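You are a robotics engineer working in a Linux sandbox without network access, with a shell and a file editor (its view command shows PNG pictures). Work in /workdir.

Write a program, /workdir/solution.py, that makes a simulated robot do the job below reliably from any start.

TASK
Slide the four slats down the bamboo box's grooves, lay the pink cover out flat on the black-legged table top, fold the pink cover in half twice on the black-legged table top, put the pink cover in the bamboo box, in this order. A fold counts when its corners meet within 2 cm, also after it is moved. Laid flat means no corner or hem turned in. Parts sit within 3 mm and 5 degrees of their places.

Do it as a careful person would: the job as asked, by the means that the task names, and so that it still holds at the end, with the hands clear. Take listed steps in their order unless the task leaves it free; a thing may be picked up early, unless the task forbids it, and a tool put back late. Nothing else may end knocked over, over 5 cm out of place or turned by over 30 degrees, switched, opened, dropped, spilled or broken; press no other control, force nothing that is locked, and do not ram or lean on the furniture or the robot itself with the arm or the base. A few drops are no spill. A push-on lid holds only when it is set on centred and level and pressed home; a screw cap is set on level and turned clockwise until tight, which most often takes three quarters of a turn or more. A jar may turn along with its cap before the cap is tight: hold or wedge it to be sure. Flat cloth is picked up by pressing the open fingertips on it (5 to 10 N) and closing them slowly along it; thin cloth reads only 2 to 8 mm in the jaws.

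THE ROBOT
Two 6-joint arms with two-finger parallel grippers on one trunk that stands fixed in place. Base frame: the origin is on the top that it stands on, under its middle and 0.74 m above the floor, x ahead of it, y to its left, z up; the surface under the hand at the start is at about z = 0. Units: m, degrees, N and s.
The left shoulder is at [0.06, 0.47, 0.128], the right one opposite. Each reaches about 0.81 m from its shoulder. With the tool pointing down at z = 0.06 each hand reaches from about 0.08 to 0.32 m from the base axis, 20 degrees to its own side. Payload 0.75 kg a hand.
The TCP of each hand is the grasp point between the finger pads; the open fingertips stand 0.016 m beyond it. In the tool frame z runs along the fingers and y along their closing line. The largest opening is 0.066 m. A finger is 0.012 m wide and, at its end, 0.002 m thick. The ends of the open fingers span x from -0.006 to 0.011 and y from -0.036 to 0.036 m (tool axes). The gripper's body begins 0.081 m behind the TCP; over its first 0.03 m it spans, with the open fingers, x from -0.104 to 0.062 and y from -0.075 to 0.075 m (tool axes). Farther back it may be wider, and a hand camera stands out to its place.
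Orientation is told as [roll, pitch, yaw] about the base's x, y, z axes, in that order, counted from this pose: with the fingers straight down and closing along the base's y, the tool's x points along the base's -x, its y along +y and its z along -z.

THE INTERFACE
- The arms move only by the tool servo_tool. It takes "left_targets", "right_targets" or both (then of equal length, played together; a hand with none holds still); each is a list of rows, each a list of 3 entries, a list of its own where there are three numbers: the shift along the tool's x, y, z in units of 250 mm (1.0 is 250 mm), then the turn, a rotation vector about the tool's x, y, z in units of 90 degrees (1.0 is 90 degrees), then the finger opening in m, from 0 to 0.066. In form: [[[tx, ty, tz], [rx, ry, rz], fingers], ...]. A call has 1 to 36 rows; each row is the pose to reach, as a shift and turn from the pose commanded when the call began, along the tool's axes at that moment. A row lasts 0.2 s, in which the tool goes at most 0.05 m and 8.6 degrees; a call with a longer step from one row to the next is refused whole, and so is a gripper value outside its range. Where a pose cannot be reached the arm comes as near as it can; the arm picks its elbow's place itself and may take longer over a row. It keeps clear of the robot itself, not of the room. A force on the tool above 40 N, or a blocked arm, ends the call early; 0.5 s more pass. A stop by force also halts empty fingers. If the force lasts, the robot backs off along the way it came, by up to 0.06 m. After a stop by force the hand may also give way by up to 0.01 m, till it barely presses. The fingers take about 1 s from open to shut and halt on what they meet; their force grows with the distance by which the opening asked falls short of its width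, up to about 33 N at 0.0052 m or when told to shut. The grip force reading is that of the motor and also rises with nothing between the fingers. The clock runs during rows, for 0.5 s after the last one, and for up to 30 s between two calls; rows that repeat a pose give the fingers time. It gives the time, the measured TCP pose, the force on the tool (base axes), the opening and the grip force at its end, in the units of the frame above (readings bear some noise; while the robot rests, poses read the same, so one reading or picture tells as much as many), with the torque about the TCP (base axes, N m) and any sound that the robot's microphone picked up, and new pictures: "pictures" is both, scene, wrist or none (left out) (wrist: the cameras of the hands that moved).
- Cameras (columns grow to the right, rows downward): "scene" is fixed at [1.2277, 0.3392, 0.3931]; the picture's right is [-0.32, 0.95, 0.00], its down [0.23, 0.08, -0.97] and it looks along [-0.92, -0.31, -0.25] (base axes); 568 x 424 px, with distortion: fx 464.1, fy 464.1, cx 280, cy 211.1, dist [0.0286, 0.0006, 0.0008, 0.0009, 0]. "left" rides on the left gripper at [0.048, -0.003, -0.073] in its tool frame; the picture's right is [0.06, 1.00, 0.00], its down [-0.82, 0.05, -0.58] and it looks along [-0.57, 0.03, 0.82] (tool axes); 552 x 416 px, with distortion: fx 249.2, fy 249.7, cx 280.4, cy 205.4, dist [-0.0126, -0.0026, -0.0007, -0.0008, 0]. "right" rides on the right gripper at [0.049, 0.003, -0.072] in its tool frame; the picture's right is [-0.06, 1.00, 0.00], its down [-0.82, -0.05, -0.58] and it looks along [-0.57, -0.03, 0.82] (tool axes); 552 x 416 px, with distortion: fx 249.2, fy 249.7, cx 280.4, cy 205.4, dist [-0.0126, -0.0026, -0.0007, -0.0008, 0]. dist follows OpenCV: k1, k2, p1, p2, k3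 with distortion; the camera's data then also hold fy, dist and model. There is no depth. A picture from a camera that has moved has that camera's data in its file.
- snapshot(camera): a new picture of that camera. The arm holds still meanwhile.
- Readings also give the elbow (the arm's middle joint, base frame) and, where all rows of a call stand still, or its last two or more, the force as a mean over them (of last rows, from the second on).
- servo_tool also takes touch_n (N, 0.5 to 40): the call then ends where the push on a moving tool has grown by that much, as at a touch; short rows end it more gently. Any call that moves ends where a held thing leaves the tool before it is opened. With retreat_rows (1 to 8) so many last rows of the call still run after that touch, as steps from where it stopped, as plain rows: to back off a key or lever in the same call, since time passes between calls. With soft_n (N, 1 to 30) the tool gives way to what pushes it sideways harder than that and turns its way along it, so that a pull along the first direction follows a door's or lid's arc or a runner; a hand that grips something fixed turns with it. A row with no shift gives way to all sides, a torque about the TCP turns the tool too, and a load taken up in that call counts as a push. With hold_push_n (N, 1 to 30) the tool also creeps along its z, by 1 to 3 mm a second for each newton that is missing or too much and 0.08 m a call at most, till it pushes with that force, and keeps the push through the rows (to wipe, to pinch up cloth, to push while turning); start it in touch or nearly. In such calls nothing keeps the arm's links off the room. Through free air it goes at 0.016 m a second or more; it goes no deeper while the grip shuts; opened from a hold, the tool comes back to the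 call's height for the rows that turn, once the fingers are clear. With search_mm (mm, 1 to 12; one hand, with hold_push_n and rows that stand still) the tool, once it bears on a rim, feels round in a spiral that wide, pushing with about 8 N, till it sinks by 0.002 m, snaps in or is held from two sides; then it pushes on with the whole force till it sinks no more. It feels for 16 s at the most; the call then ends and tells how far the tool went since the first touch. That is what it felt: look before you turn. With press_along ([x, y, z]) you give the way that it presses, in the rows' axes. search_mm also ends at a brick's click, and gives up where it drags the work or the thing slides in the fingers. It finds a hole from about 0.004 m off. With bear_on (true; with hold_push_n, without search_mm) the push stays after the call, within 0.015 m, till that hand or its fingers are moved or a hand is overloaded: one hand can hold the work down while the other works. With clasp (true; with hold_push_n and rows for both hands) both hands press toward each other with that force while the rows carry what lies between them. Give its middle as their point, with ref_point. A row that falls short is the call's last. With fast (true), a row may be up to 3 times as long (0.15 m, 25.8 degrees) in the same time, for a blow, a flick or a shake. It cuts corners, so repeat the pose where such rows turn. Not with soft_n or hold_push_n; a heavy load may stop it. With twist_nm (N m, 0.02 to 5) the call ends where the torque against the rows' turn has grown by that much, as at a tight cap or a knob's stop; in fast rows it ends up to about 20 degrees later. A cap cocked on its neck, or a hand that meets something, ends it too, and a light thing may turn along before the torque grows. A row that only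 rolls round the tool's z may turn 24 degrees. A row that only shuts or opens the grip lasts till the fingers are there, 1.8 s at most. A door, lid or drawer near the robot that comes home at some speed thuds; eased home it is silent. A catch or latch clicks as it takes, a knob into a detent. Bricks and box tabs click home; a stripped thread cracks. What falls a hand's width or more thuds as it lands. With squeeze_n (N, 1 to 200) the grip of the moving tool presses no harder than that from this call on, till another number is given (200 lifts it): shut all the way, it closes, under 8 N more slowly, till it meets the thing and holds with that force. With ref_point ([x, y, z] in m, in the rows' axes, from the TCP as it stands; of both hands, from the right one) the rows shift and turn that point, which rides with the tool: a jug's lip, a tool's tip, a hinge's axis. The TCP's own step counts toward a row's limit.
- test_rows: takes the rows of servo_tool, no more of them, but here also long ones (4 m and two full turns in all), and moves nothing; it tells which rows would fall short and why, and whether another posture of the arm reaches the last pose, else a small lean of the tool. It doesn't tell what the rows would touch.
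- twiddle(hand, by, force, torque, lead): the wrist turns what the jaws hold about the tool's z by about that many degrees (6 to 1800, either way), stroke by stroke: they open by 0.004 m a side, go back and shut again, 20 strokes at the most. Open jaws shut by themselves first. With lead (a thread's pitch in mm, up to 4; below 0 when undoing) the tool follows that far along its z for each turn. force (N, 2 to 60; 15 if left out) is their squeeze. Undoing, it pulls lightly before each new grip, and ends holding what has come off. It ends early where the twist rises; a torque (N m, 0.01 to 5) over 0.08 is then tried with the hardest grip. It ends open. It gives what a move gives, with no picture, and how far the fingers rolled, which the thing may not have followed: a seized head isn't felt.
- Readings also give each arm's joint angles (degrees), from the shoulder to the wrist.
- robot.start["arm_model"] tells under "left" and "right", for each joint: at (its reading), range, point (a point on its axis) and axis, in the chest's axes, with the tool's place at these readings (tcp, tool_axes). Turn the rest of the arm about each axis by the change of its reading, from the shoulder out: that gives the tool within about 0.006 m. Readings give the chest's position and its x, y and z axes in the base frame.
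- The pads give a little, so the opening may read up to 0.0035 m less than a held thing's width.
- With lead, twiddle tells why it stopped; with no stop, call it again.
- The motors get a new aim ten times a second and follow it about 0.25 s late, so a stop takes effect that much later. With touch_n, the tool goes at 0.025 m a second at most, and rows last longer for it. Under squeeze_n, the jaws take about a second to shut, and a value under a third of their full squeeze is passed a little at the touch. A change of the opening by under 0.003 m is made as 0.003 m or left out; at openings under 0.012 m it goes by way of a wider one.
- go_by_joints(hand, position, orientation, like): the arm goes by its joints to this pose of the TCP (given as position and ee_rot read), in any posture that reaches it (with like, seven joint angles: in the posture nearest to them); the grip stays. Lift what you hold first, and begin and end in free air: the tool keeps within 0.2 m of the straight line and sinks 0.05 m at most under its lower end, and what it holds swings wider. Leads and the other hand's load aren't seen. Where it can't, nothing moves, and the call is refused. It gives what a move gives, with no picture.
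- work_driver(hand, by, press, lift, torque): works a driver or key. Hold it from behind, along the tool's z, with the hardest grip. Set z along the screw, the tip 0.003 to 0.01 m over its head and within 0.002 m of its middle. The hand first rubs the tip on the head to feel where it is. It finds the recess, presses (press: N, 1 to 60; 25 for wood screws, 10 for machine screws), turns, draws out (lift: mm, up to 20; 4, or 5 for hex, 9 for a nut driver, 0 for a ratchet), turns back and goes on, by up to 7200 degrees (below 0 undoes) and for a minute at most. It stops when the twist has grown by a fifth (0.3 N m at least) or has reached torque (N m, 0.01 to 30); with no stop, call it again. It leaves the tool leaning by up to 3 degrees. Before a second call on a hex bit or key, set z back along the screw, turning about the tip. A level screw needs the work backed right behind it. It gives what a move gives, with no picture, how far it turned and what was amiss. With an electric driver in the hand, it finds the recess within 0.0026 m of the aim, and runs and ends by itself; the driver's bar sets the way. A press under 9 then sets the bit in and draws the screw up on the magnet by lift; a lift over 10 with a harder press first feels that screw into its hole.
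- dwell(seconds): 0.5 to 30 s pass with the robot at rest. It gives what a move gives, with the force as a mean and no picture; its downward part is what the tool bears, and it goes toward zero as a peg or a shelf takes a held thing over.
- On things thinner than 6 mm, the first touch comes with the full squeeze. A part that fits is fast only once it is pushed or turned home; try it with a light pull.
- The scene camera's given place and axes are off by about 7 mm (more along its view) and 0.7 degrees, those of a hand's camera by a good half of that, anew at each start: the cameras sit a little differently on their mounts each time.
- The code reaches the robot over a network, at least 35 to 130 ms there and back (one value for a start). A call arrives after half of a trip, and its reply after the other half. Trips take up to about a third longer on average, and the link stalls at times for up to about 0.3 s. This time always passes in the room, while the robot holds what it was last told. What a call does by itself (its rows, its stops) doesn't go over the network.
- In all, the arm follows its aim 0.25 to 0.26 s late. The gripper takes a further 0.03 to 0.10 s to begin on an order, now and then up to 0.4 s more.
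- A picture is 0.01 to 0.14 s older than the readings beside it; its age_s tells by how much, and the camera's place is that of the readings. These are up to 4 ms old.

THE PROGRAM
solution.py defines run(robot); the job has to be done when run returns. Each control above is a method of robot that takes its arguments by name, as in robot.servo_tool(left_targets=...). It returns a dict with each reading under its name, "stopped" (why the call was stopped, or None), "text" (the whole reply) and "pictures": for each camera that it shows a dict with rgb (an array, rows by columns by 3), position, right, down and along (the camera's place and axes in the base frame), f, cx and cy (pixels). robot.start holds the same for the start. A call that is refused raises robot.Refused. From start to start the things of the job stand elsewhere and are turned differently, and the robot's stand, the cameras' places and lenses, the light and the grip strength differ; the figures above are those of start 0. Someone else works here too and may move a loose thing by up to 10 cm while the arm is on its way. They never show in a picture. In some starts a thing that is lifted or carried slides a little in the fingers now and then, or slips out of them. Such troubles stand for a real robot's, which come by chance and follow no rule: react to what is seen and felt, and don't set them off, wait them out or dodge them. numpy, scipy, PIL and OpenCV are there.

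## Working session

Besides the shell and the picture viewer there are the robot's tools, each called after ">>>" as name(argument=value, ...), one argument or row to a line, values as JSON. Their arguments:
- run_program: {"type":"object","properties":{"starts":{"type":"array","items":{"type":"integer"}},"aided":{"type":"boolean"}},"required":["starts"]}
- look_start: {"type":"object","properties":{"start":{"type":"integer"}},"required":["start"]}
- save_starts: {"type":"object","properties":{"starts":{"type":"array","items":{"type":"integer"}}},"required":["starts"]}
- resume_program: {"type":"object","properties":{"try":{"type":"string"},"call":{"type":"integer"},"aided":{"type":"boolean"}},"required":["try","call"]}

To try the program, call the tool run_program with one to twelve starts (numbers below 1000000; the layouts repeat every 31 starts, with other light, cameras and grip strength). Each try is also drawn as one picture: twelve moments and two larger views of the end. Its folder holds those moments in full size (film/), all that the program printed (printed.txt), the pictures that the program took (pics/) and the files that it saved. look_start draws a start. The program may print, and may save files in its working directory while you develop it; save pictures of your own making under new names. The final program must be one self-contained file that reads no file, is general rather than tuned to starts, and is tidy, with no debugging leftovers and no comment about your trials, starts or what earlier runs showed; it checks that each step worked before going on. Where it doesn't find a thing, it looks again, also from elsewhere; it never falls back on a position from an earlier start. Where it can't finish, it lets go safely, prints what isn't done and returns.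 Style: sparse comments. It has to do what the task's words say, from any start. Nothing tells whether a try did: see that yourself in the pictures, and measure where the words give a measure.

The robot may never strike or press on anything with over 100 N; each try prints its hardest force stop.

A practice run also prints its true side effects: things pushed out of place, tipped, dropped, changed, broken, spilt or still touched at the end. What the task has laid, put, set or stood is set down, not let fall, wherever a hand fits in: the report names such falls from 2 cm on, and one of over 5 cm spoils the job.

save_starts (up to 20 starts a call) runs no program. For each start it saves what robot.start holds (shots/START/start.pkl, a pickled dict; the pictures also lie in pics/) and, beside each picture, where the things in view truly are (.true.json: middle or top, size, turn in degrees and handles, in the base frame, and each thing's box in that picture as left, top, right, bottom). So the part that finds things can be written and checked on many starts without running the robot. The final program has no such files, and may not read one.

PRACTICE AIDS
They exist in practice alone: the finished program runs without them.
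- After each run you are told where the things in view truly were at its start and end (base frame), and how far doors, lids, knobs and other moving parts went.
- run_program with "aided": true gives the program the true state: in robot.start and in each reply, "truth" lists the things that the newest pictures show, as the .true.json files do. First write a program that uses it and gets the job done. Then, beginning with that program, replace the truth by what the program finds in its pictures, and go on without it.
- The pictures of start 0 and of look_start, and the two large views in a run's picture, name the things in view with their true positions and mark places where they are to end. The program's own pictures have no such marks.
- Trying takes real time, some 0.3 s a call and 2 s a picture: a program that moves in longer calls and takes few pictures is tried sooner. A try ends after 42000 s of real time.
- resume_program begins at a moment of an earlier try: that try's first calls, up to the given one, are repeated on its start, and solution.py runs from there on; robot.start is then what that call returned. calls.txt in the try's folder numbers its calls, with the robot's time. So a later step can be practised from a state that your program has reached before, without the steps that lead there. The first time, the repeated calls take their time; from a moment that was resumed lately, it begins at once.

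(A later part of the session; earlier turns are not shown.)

View /tmp/a.png

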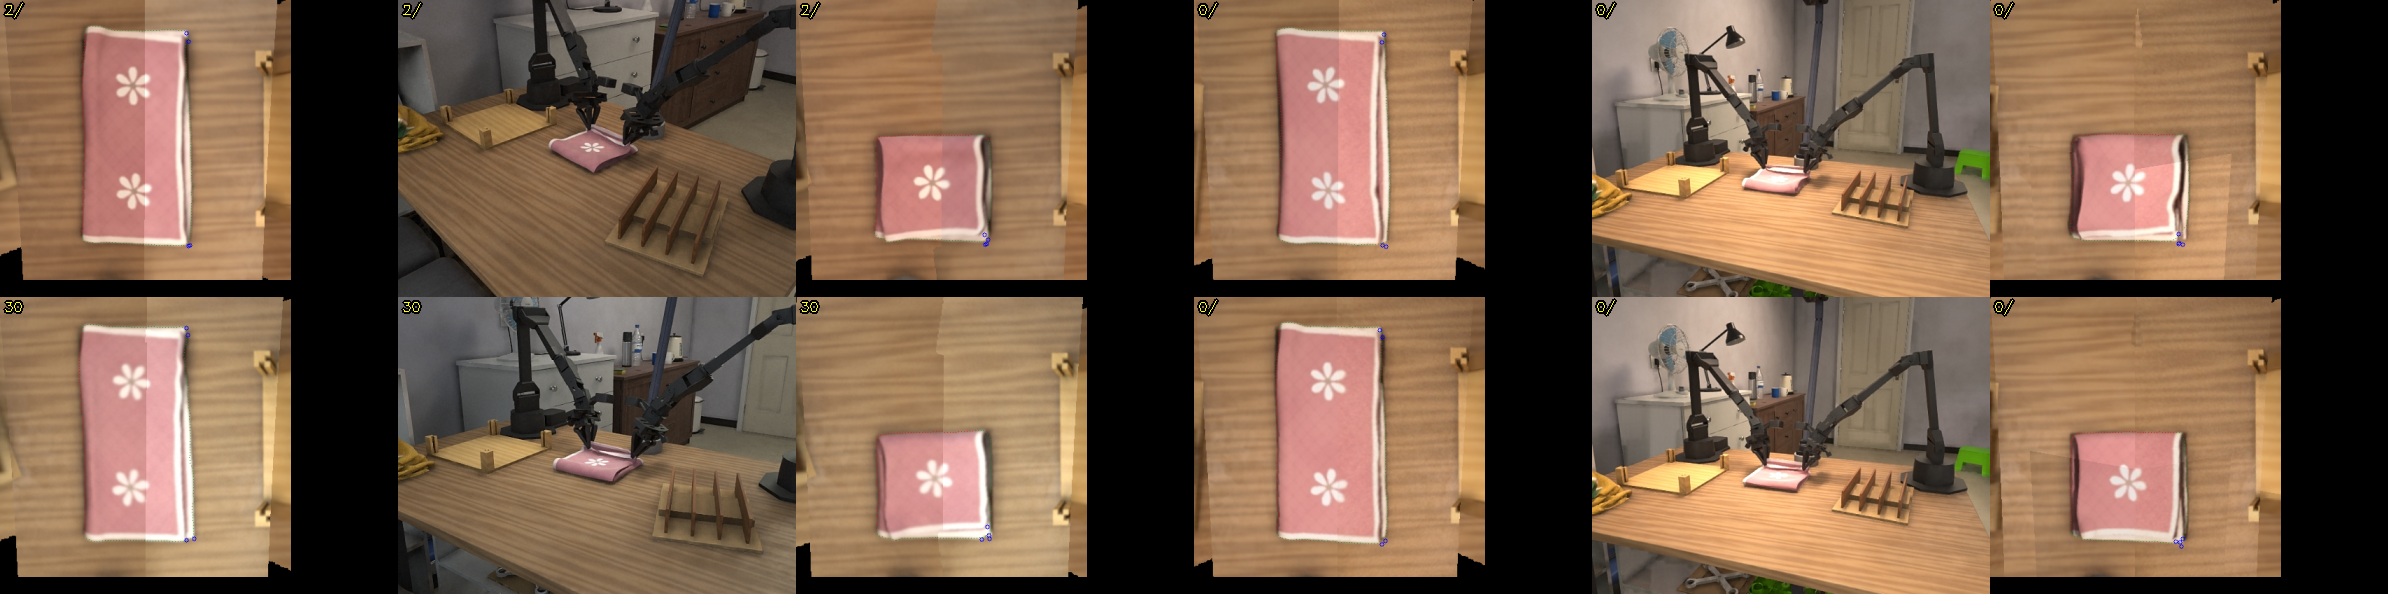

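```bash
cd /workdir; wc -l src/*; cat src/60_cloth.py
```

```text
  107 src/10_geom.py
  204 src/20_robot.py
  321 src/30_vision.py
  111 src/35_survey.py
   64 src/38_stray.py
  388 src/40_slats.py
  132 src/50_sight.py
  383 src/60_cloth.py
    5 src/90_main.py
 1715 total
# ---------------------------------------------------------------- the cover

def leaning(p, yaw, *leans):
    """Shut fingertips at p, the hand leaning toward each level vector by its length in degrees."""
    T = tool((0, 0, 0), yaw) @ shift(z=-TIP)
    for lean in leans:
        T = pose(R=rot(np.cross(UP, np.radians(lean)))) @ T
    return pose(p) @ T


def reaching(arm, p, yaw, lean=np.zeros(3), need=8):
    """The same, leaning toward the shoulder as much more as the reach takes."""
    home = unit(flat(arm.shoulder - p))
    for extra in np.arange(0, 80, 1.5):
        T = leaning(p, yaw, lean + extra * home)
        if arm.margin(T) > need:
            break
    return T


class Bite:
    """One fingertip pins the cloth while the other comes in along the table and gathers up its edge."""
    # layers to take (0: just the top one of several) -> opening, depth from the edge, push, greatest lean
    KINDS = {0: (0.03, 0.042, 6, 0), 1: (0.044, 0.035, 6, 3), 2: (0.054, 0.043, 8, 6), 4: (OPEN, 0.058, 10, 20)}

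    def __init__(self, arm, edge, inward, yaw, layers, tilt=0.0, wider=0.0):
        self.arm, self.inward, self.layers = arm, inward, layers
        self.width, self.depth, self.push, self.lean = np.add(self.KINDS[layers], (wider, wider, 0, 0)).tolist()
        self.pin = edge + self.depth * inward + (0.003 * layers or 0.02) * UP
        self.yaw = wrap(yaw + wrap(heading(inward) + 90 - yaw, 180))
        self.side = np.cross(UP, inward) * np.sign(np.cross(UP, inward) @ (arm.shoulder - self.pin))
        for self.tilt in np.arange(tilt, 46, 1.5):
            self.start = self.at(self.width)
            self.margin = min(map(arm.margin, (self.start, self.at(0.005), shift(z=0.03) @ self.start)))
            if self.margin > 6:
                break

    def at(self, width):
        """The pose at this opening; the hand leans more as it shuts, to keep the outer fingertip down."""
        lean = min(self.lean, math.degrees(0.003 * self.layers / width))
        T = leaning(self.pin, self.yaw, self.tilt * self.side, -lean * self.inward)
        return T @ shift(y=-np.sign(T[:3, 1] @ self.inward) * width / 2)

    def left_behind(self, view):
        """Whether a layer still lies where the edge was taken up."""
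        spots = flat(self.pin) - np.outer(np.linspace(0.005, self.depth - 0.018, 6), self.inward) + 0.005 * UP
        uv = view.pixels(spots)[None]
        cloth = sample(tints(view), uv)[0, :, 0] > 0.17
        log('LEFT', self.arm.name, np.round(sample(tints(view), uv)[0, :, 0], 2), sample(view.hidden, uv)[0].astype(int)); im = view.rgb[..., ::-1].copy(); [cv2.circle(im, tuple(u), 2, (0, 255, 0), 1) for u in uv[0].astype(int).tolist()]; show('left', im)  #D
        return cloth.mean() > 0.4


SLACK = [0.0]


class Cloth:
    """Spreads the cover in the lane between the box and the rack, folds it there and stows it."""
    NEAR = 0.125

    def __init__(self, rig, site):
        self.rig, self.site = rig, site
        self.giver, self.taker = site.nearest['rack'], site.nearest['box']
        self.lane = (site.places['box'] + site.places['rack'])[1, 3] / 2
        self.lays, self.misses, self.limit, self.way = 0, 0, 0.017, None

    def look(self, z=0.004, tag=''):
        rig, views, cover = self.rig, [], None
        for x, y, height, tilt in ((0.31, 0.25, 0.37, 16), (0.24, 0.25, 0.37, 25), (0.38, 0.25, 0.3, 12), (0.31, 0.25, 0.26, -12), (0.3, 0.4, 0.28, -12)):
            rig.move({a: tool((x, self.lane + y * a.side, height), -90 * a.side, -tilt) for a in rig.arms}, grip=OPEN, hold=2)
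            if rig.stopped not in (None, 'out of reach'):
                rig.park()
                continue
            views += [rig.look(a) for a in rig.arms]
            cover = Cover(views, z)
            if cover.found and cover.unseen.sum() < 3:
                break
        if not (cover and cover.found):
            raise Failed('the cover was not found')
        seen(tag, cover, views, self)  #D
        return cover

    def make_room(self):
        """Slides the empty rack a little aside if the cover would not lie flat between it and the box."""
        rig, arm, side = self.rig, self.giver, self.giver.side
        rack = self.site.places['rack'] @ turn(yaw=180 * (self.site.places['rack'][0, 0] < 0))
        square = np.array([(1, 1, 0), (1, -1, 0), (-1, 1, 0), (-1, -1, 0)])
        edge = (side * carry(rack, square * [*RACK_HALF, 0])[:, 1]).min()
        wall = (side * carry(self.site.places['box'], square * BOX_HALF)[:, 1]).max()
        need = min(0.035, SIDE + 0.06 - (edge - wall))
        log('ROOM', r1([edge * 1e3, wall * 1e3, need * 1e3]))  #D
        if need > 0.008:
            spot = rack @ shift(-side * 0.035 * np.clip(heading(rack[:3, 0]) / 10, -1, 1), -side * (RACK_HALF[1] + 0.015), 0.012)
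            T = spot @ leaning((0, 0, 0), 0)
            rig.move({arm: [shift(z=0.1) @ T, T]}, grip=0.0)
            rig.move({arm: shift(y=side * (0.017 + need)) @ T}, step=0.008)
            rig.move({arm: [shift(y=side * need) @ T, shift(y=side * need, z=0.1) @ T]})
            edge += need
        self.lane = side * min((edge + wall) / 2, wall + SIDE / 2 + 0.035)

    def pinch(self, bites):
        """Takes the cover up a little way; with several layers, checks that none has stayed down."""
        rig, arms = self.rig, [b.arm for b in bites]
        above = {b.arm: shift(z=0.014) @ b.start for b in bites}
        rig.move({a: [shift(z=0.04) @ T, T] for a, T in above.items()}, grip={b.arm: b.width for b in bites})
        rig.settle(above, 0.002, tries=3)
        rig.move({b.arm: shift(z=0.001) @ b.start for b in bites}, step=0.004)
        shut = np.clip(np.arange(-4 if bites[0].layers else -13, 11) / 9, 0, 1)
        plans = {b.arm: [(b.at(b.width + (0.005 - b.width) * s) @ inv(b.start) @ b.arm.aim, b.width * (1 - g), b.arm.lean, b.arm.goal)
                         for s, g in zip(shut[1:], shut)] for b in bites}
        if not rig.play(plans, 0.0, dict(hold_push_n=bites[0].push)):
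            rig.grip({a: 0.0 for a in arms})
        log('PINCH', [(b.arm.name, b.arm.width, round(b.tilt), round(b.margin), r1((carry(b.arm.pose, (0, 0, TIP)) - b.pin) * 1e3)) for b in bites])  #D

        def lifted(z, inward):
            return {b.arm: reaching(b.arm, flat(b.pin) + inward * b.inward + z * UP, b.yaw, b.tilt * b.side) for b in bites}

        if min(a.width for a in arms) > EMPTY:
            if bites[0].layers < 2:
                return True
            self.follow([lifted(0.03, 0.006), lifted(0.065, 0.03)], step=0.015, hold=1)
            if not any([b.left_behind(rig.look(b.arm)) for b in bites]):
                return True
        rig.move(lifted(0.018, -0.004), step=0.012, trust=0)
        self.release({b.arm: -b.inward for b in bites}, 0.03)
        return False

    def follow(self, goals, **options):
        """Carries the cover along a path of poses for each hand."""
        log('margins', [[round(a.margin(g[a])) for g in goals] for a in goals[0]])  #D
        self.rig.move({a: [g[a] for g in goals] for a in goals[0]}, trust=0, **options)
        if min(a.width for a in goals[0]) < EMPTY or self.rig.stopped not in (None, 'out of reach'):
            raise Slipped

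    def release(self, ways, width=0.024):
        """Opens a little and rises away along these level vectors, which lets the gathered edge drop open."""
        self.rig.grip({a: [0.013, width, width] for a in ways})
        self.rig.move({a: [pose(0.008 * u + 0.015 * UP) @ a.goal, pose(0.02 * u + 0.04 * UP) @ a.goal, shift(z=0.07) @ a.goal]
                       for a, u in ways.items()}, step=0.012, trust=0)

    def both(self, middle, half, yaw=0.0, tilt=0.0, lean=0.0):
        """Poses in which the two hands hold a hem taut and level."""
        F = pose(middle) @ turn(yaw=yaw)
        return {a: F @ shift(y=half * a.side) @ turn(pitch=lean) @ leaning((0, 0, 0), -90 * a.side, (0, tilt * a.side, 0))
                for a in self.rig.arms}

    def hems(self, cover, layered):
        """Pairs of bites on one hem, the most promising first, with half their span and how far that is off centre."""
        options, tips = [], cover.tips()
        for i, j in itertools.permutations(tips, 2):
            length = (j - i) % len(cover.outline) * cover.STEP
            if not 0.16 < length < SIDE + 0.08:
                continue
            merit = 4 * cover.hem[cover.run(i, 0, length)].mean() - 12 * max(0, abs(length - SIDE) - 0.015)
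            merit -= 3 * sum(tips[k] > 70 for k in cover.run(i, 0.04, length - 0.04) if k in tips)
            spots, whole = [], length > 0.24
            for k, way in ((i, 1), (j, -1)):
                clean = 65 < tips[k] < 110 and cover.hem[cover.run(k, -0.03, 0.03)].mean() > 0.9
                inset = 0.015 + 0.015 * layered if clean else 0.07 if whole else 0.025
                point, inward = cover.line(cover.run(k, way * max(0.01, inset - 0.03), way * (inset + 0.04)))
                along = way * np.cross(inward, UP)
                edge = point + along * (inset - along @ (point - cover.outline[k]))
                merit += 0.5 * clean + cover.hem[cover.run(k, way * (inset - 0.015), way * (inset + 0.015))].mean()
                spots.append((edge, inward, inset))
            for sense in (1, -1):
                left, right = spots[::sense]
                span = left[0] - right[0] + 0.04 * (left[1] - right[1])
                tilt = np.clip(270 * (0.245 - np.linalg.norm(span)), 0, 30)
                if np.linalg.norm(span) > 0.12 and unit(span)[1] > (-0.2 if np.linalg.norm(span) > 0.2 else 0.7):
                    bites = [Bite(a, edge, inward, heading(sense * inward) - 90 * a.side, 0 if layered else 1, tilt, 0.003 * self.misses)
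                             for a, (edge, inward, _) in zip(self.rig.arms, (left, right))]
                    if all(b.margin > 6 and self.roomy(b) for b in bites):
                        cost = sum(b.tilt for b in bites) / 100 - unit(span)[1] - 0.1 * sense - merit
                        apart = SIDE - left[2] - right[2] if whole else np.linalg.norm(span)
                        options.append((cost, bites, apart / 2, 0.7 * (right[2] - left[2])))
        options.sort(key=lambda o: o[0])
        log('HEMS', [(round(-m, 2), [r1(b.pin[:2] * 1e3) + [round(b.yaw)] for b in bs], round(h, 3)) for m, bs, h, _ in options[:3]])  #D
        return [o[1:] for o in options]

    def roomy(self, bite, inside=False):
        """Whether the open fingers keep off the robot's trunk and the box, or off its walls if they may go inside."""
        points = carry(bite.start, [(0, y * (bite.width / 2 + 0.025), 0) for y in (-1, 1)])
        out = np.abs(carry(inv(self.site.places['box']), points)[:, :2]).max(1)
        return (out.min() > BOX_HALF + 0.008 or inside and out.max() < POST_IN) and np.linalg.norm(bite.pin[:2]) > 0.12

    def lay(self, bites, half, aside):
        """Hangs the cover up by one hem and trails it out along the lane."""
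        y, least = self.lane + aside, 270 * (0.245 - 2 * half)
        self.follow([{b.arm: reaching(b.arm, b.pin + 0.045 * UP, b.yaw, b.tilt * b.side) for b in bites}], step=0.02)
        x = (bites[0].pin[0] + bites[1].pin[0]) / 2
        self.follow([self.both((0.4 * x + 0.07, y, 0.23), half - 0.002, 0, max(20, least)), self.both((0.08, y, 0.37), half, 0, 32)], hold=3, step=0.03)
        peek(self.rig, 'hang')  #D
        path = [self.both((x, y, z), half, 0, max(tilt, least), lean) for x, z, tilt, lean in
                ((0.12, 0.345, 30, 0), (0.22, 0.27, 25, 0), (0.34, 0.15, 12, 3), (0.44, 0.05, 3, 3), (0.49, 0.016, 0, 3))]
        self.follow(path[:2], step=0.025)
        self.follow(path[2:], step=0.02, hold=1)
        log('LAID', [(a.width, r1((a.pose - a.goal)[:3, 3] * 1e3)) for a in self.rig.arms])  #D
        self.release({a: np.array([0.5, 0, 0]) for a in self.rig.arms}, 0.03)

    def is_flat(self, cover):
        c = cover.corners()
        edges = np.roll(c, -1, 0) - c
        sides = np.linalg.norm(edges, axis=1)
        dent = (np.cross(edges[:, None] / sides[:, None, None], cover.outline - c[:, None])[..., 2]).min(0).max()
        distances = np.linalg.norm(cover.outline[:, None] - c, axis=2)
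        turned_in = (cover.read(cover.white, cover.outline + 0.028 * cover.inward) > 0.5) & (distances.min(1) > 0.03)
        log('FLAT', r1(sides * 1e3), round(cover.area / SIDE ** 2, 3), r1(dent * 1e3), r1(distances.min(0).max() * 1e3), int((~cover.hem).sum()), int(turned_in.sum()), r1(heading(edges[1] - edges[3])))  #D
        return (sides.min() > SIDE - 0.014 and cover.area > 0.965 * SIDE ** 2 and dent < 0.013
                and distances.min(0).max() < 0.008 and (~cover.hem).sum() < 10 and turned_in.sum() < 4)

    def corners_meet(self, cover, watched):
        """Each hand's camera looks straight down on one corner of the folded cover."""
        c, gaps = cover.corners(), []
        self.rig.move({a: vantage(c[watched[a]] + cover.z * UP, -90 * a.side, 22, 0.18) if a in watched else a.rest
                       for a in self.rig.arms}, hold=2)
        for arm, k in watched.items():
            view, out = self.rig.look(arm), unit(unit(c[k] - c[k - 1]) + unit(c[k] - c[k - 3]))
            keep('close%d' % (cover.z * 1e3), [view], truth_now(), self, out=out, z=cover.z)  #D
            gaps.append(corner_gap(view, out, cover.z))
        return max(gaps) < self.limit

    def is_folded(self, cover, before, folds):
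        """Whether the top layer is whole, and its near corners lie on those that were on top before."""
        misses, share = (cover.face() - before.face())[:2], cover.top.sum() * cover.CELL ** 2 * 2 ** folds / SIDE ** 2
        log('FOLDED', folds, round(cover.area * 2 ** folds / SIDE ** 2, 3), round(share, 3), r1(misses[:, :2] * 1e3))  #D
        return (share > 0.7 and cover.area * 2 ** folds < 1.2 * SIDE ** 2 and np.linalg.norm(misses, axis=1).max() < self.limit
                and self.corners_meet(cover, {a: k for k, a in enumerate(self.rig.arms) if k >= folds - 1}))

    def spread(self, cover):
        options = self.hems(cover, cover.area < 0.65 * SIDE ** 2 and self.lays > 0 and (cover.is_oblong() or self.lays % 3 == 0))
        if self.misses >= min(3, len(options)):
            self.fetch(cover)
            return
        bites, half, aside = options[self.misses]
        self.misses += 1
        if self.pinch(bites):
            self.lays, self.misses = self.lays + 1, 0
            self.lay(bites, half, aside)

    def fetch(self, cover):
        """One hand takes the cover where it can, best at a corner, hangs it up and trails it out in the lane."""
        arm = min(self.rig.arms, key=lambda a: np.linalg.norm(a.shoulder - cover.middle))
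        tips, bites = cover.tips(), []
        for k in sorted([*tips, *range(0, len(cover.outline), 12)], key=lambda k: -(k in tips) - 2 * cover.hem[cover.run(k, -0.04, 0.04)].mean()):
            bite = Bite(arm, cover.outline[k] + 0.012 * (cover.inward[k] + UP), cover.inward[k], -90 * arm.side, 0, wider=0.02)
            if bite.margin > 6 and self.roomy(bite, True) and cover.read(cover.mask, bite.pin)[0] > 0.5:
                bites.append(bite)
        if not bites:
            raise Failed('the cover lies out of reach')
        bite = bites[self.misses % len(bites)]
        log('FETCH', arm.name, len(bites), r1(bite.pin * 1e3), round(bite.yaw))  #D
        self.rig.move({a: a.rest for a in self.rig.arms})
        self.misses += 1
        if self.pinch([bite]):
            self.misses = 0
            yaw, y = -70 * arm.side, self.lane + 0.03 * arm.side
            self.follow([{arm: reaching(arm, bite.pin + 0.1 * UP, bite.yaw)}, {arm: reaching(arm, (bite.pin + [0.25, y, 0.7]) / 2, yaw)}], step=0.025)
            self.follow([{arm: reaching(arm, (0.12, y, 0.52), yaw)}], step=0.025, hold=3)
            peek(self.rig, 'fetch')  #D
            self.follow([{arm: reaching(arm, (x, y, z), yaw)} for x, z in ((0.18, 0.42), (0.33, 0.22), (0.49, 0.02))], step=0.025)
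            self.release({arm: np.zeros(3)}, 0.03)

    def land(self, path, way):
        """Follows a path slowly, making up on its last leg for how far the hands lag or sag before it."""
        self.follow(path[:-1], step=0.015, hold=1)
        misses = {a: (a.pose - a.goal)[:3, 3] for a in path[-1]}
        across = np.cross(UP, way)
        drift = np.mean(list(misses.values()), 0) @ across
        self.follow([{a: pose(across * (misses[a] @ across - drift) - misses[a]) @ T for a, T in path[-1].items()}], step=0.01, hold=1)
        log('DOWN', [(a.width, r1(misses[a] * 1e3), r1((a.pose - T)[:3, 3] * 1e3)) for a, T in path[-1].items()])  #D

    def fold(self, cover, layers):
        """Both hands bring the far edge onto the near one.

        The outer layer falls short in the second fold, so the first one is set a little aside to share that out."""
        inset, tilt, short, aside = (0.015, 0, 0.0, 0.0065) if layers == 1 else (0.024, 27, 0.003, 0.003)
        c = cover.corners()
        far, near = unit(c[3] - c[2]), unit(c[0] - c[1])
        back, out = np.cross(UP, far), np.cross(near, UP)
        bites = [Bite(a, cover.rim(p - inset * a.side * far, back), back, -90 * a.side, layers, tilt)
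                 for a, p in zip(self.rig.arms, (c[3], c[2]))]
        if not self.pinch(bites):
            return False
        peek(self.rig, 'bit%d' % layers)  #D
        start, half = flat(bites[0].pin + bites[1].pin) / 2, np.linalg.norm(bites[0].pin - bites[1].pin) / 2 + 0.001
        end = (c[0] + c[1]) / 2 + (bites[0].depth + short) * out + aside * near
        path = [self.both(start + s * (end - start) + (z + 0.012 * s * (layers - 1)) * UP, half - SLACK[0] * (layers == 1) * s * s, heading(s * (out + back) - back), tilt, -lean)
                for s, z, lean in ((0.025, 0.03, 0), (0.125, 0.07, 0), (0.29, 0.12, 0), (0.5, 0.142, 0), (0.72, 0.125, 10),
                                   (0.87, 0.075, 15), (0.94, 0.04, 17), (1, 0.02, 17))]
        self.follow(path[layers - 1:4], step=0.025)
        peek(self.rig, 'apex%d' % layers)  #D
        self.land(path[4:], out)
        peek(self.rig, 'down%d' % layers)  #D
        self.release({a: -out for a in self.rig.arms})
        return True

    def turn_strip(self, cover):
        """Presses on both ends of the once folded cover and slides it round to lie lengthwise."""
        rig, c = self.rig, cover.corners()
        along = max(c[0] + c[3] - c[1] - c[2], c[0] + c[1] - c[2] - c[3], key=np.linalg.norm)
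        start, yaw, goal = c.mean(0), heading(along) - 90, np.array([self.NEAR + SIDE / 2, -0.035, 0])

        def at(s, z):
            F = pose(start + s * (goal - start)) @ turn(yaw=yaw + s * wrap(90 - yaw))
            return {a: reaching(a, carry(F, (-0.04 * a.side, 0.138 * a.side, z)), heading(F[:3, 0]) - 90 * a.side) for a in rig.arms}

        rig.move({a: [at(0, 0.06)[a], at(0, 0.02)[a]] for a in rig.arms}, grip=0.0)
        rig.move(at(0, 0.008), step=0.004)
        rig.move({a: [at(s, 0.008)[a] for s in np.clip(np.arange(-2, 31) / 30, 0, 1)] for a in rig.arms}, trust=0, hold_push_n=5)
        rig.move({a: shift(z=0.06) @ a.goal for a in rig.arms}, step=0.015)

    def stow(self, cover):
        """One hand takes all four corners, and trails the folded cover into the box along its diagonal."""
        rig, arm, c = self.rig, self.taker, cover.corners()
        out = unit(unit(c[0] - c[1]) + unit(c[2] - c[1]))
        rig.move({self.giver: self.giver.rest, arm: vantage(self.site.places['box'][:3, 3], 90, 10, 0.3)}, hold=2)
        self.site.sight(arm, 'box')
        bite = Bite(arm, c[1], out, 135, 4)
        if not self.pinch([bite]):
            return False
        pin = flat(bite.pin)
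        self.follow([{arm: reaching(arm, pin + s * out + z * UP, bite.yaw)} for s, z in ((0.06, 0.15), (0.11, 0.23), (0.11, 0.3))], step=0.018)
        peek(rig, 'shang')  #D
        box = self.site.places['box']
        way = self.way = max(((box @ turn(yaw=45 + 90 * k))[:3, 0] for k in range(4)), key=lambda v: v @ out)
        yaw, end = bite.yaw + wrap(heading(way) - heading(out)), box[:3, 3] + FLOOR * UP + (bite.depth - SIDE / 8 ** 0.5) * way
        path = [{arm: reaching(arm, end + s * way + z * UP, yaw, -lean * way)} for s, z, lean in
                ((0.17, 0.295, 0), (0.205, 0.235, 0), (0.15, 0.19, 0), (0.08, 0.125, 5), (0.025, 0.06, 8), (0, 0.028, 8))]
        self.follow(path[:1], step=0.025, hold=4)
        self.follow(path[1:2], step=0.02, hold=3)
        self.follow(path[2:], step=0.012, hold=1)
        self.release({arm: -0.3 * way}, 0.03)
        return True

    def is_stowed(self):
        """Whether the cover lies inside the walls with its corners still together."""
        rig, arm, box, views = self.rig, self.taker, self.site.places['box'], []
        for yaw, x in ((90, 0), (0, 0.02), (0, -0.03)):
            rig.move({arm: vantage(box[:3, 3] + [x, 0, 0.02], yaw, 5, 0.31)}, grip=OPEN, hold=2)
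            views.append(rig.look(arm))
        cover = Cover(views, FLOOR + 0.018)
        if not cover.found:
            return False
        seen('end', cover, views, self)  #D
        log('INBOX', r1(np.abs(carry(inv(box), cover.outline)[:, :2]).max(0) * 1e3), round(cover.area * 4 / SIDE ** 2, 3))  #D
        if np.abs(carry(inv(box), cover.outline)[:, :2]).max() > GROOVE_AT + 0.008 or abs(4 * cover.area / SIDE ** 2 - 1.03) > 0.15:
            return False
        return self.corners_meet(cover, {arm: (cover.corners() @ self.way).argmin()})

    def let_go(self):
        """Sets down what the hands still hold."""
        holding = [a for a in self.rig.arms if a.opening == 0 and a.width > EMPTY]
        if holding:
            self.rig.move({a: shift(z=0.05 - a.pose[2, 3]) @ a.pose for a in holding}, step=0.02)
        self.release({a: np.zeros(3) for a in self.rig.arms}, 0.03)

    def run(self):
        self.make_room()
        self.finish(0)

    def finish(self, folds):
        before = None
        for _ in range(40):
            cover = self.look((0.004, 0.009, 0.018)[folds], ('flat%d' % self.lays, 'fold1', 'fold2')[folds])
            if before is not None and not self.is_folded(cover, before, folds):
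                folds, self.limit = 0, self.limit + 0.001
            before, c = None, cover.corners()
            try:
                if folds == 0 and not self.is_flat(cover):
                    self.spread(cover)
                elif folds == 1 and np.linalg.norm(c[0] - c[1]) > np.linalg.norm(c[1] - c[2]):
                    self.turn_strip(cover)
                elif folds < 2:
                    if self.fold(cover, folds + 1):
                        folds, before = folds + 1, cover
                elif self.stow(cover):
                    if self.is_stowed():
                        return
                    folds, self.limit = 0, self.limit + 0.001
            except Slipped:
                log('SLIPPED', self.rig.stopped, [a.width for a in self.rig.arms])  #D
                self.let_go()
                folds = 0
        raise Failed('the cover is not folded and in the box')
```

```bash
cd /workdir; cat src/90_main.py exp/full.py exp/loop.py exp/loop2.py dev/build.sh; ls runs | tail -5
```

```text
def run(robot):
    rig = Rig(robot)
    site = Site(rig)
    site.survey()
    Slats(rig, site).run()
def run(robot):
    rig = Rig(robot); site = Site(rig); site.survey()
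    Slats(rig, site).run(); mark('slats', rig, site)
    Cloth(rig, site).run()
def run(robot):
    rig = Rig(robot); site = Site(rig); site.survey()
    Slats(rig, site).run(); mark('slats', rig, site)
    cloth = Cloth(rig, site); cloth.make_room()
    for cycle in range(3):
        cloth.limit = 0.03
        cloth.finish(0)
def run(robot):
    rig = Rig(robot); site = Site(rig); site.survey()
    cloth = Cloth(rig, site); cloth.make_room()
    k0 = int(abs(robot.start['left_position'][0]) * 1e4)
    def stow(cover): return True
    cloth.stow = stow; cloth.is_stowed = lambda: True
    for cycle in range(4):
        cloth.limit = 0.03; SLACK[0] = (0, 0.004, 0.008)[(k0 + cycle) % 3]; log('VARIANT', SLACK[0])
        cloth.finish(0)
#!/bin/bash
# build.sh [final | extra.py]
cd /workdir
if [ "$1" = final ]; then cat src/*.py | grep -v '#D$' > solution.py
else cat src/*.py $1 dev/hook.py > solution.py; fi
python3 -m py_compile solution.py; cat src/*.py dev/hook.py > dev/lib.py
053_start1
053_start2
053_start29
053_start3
053_start30
```

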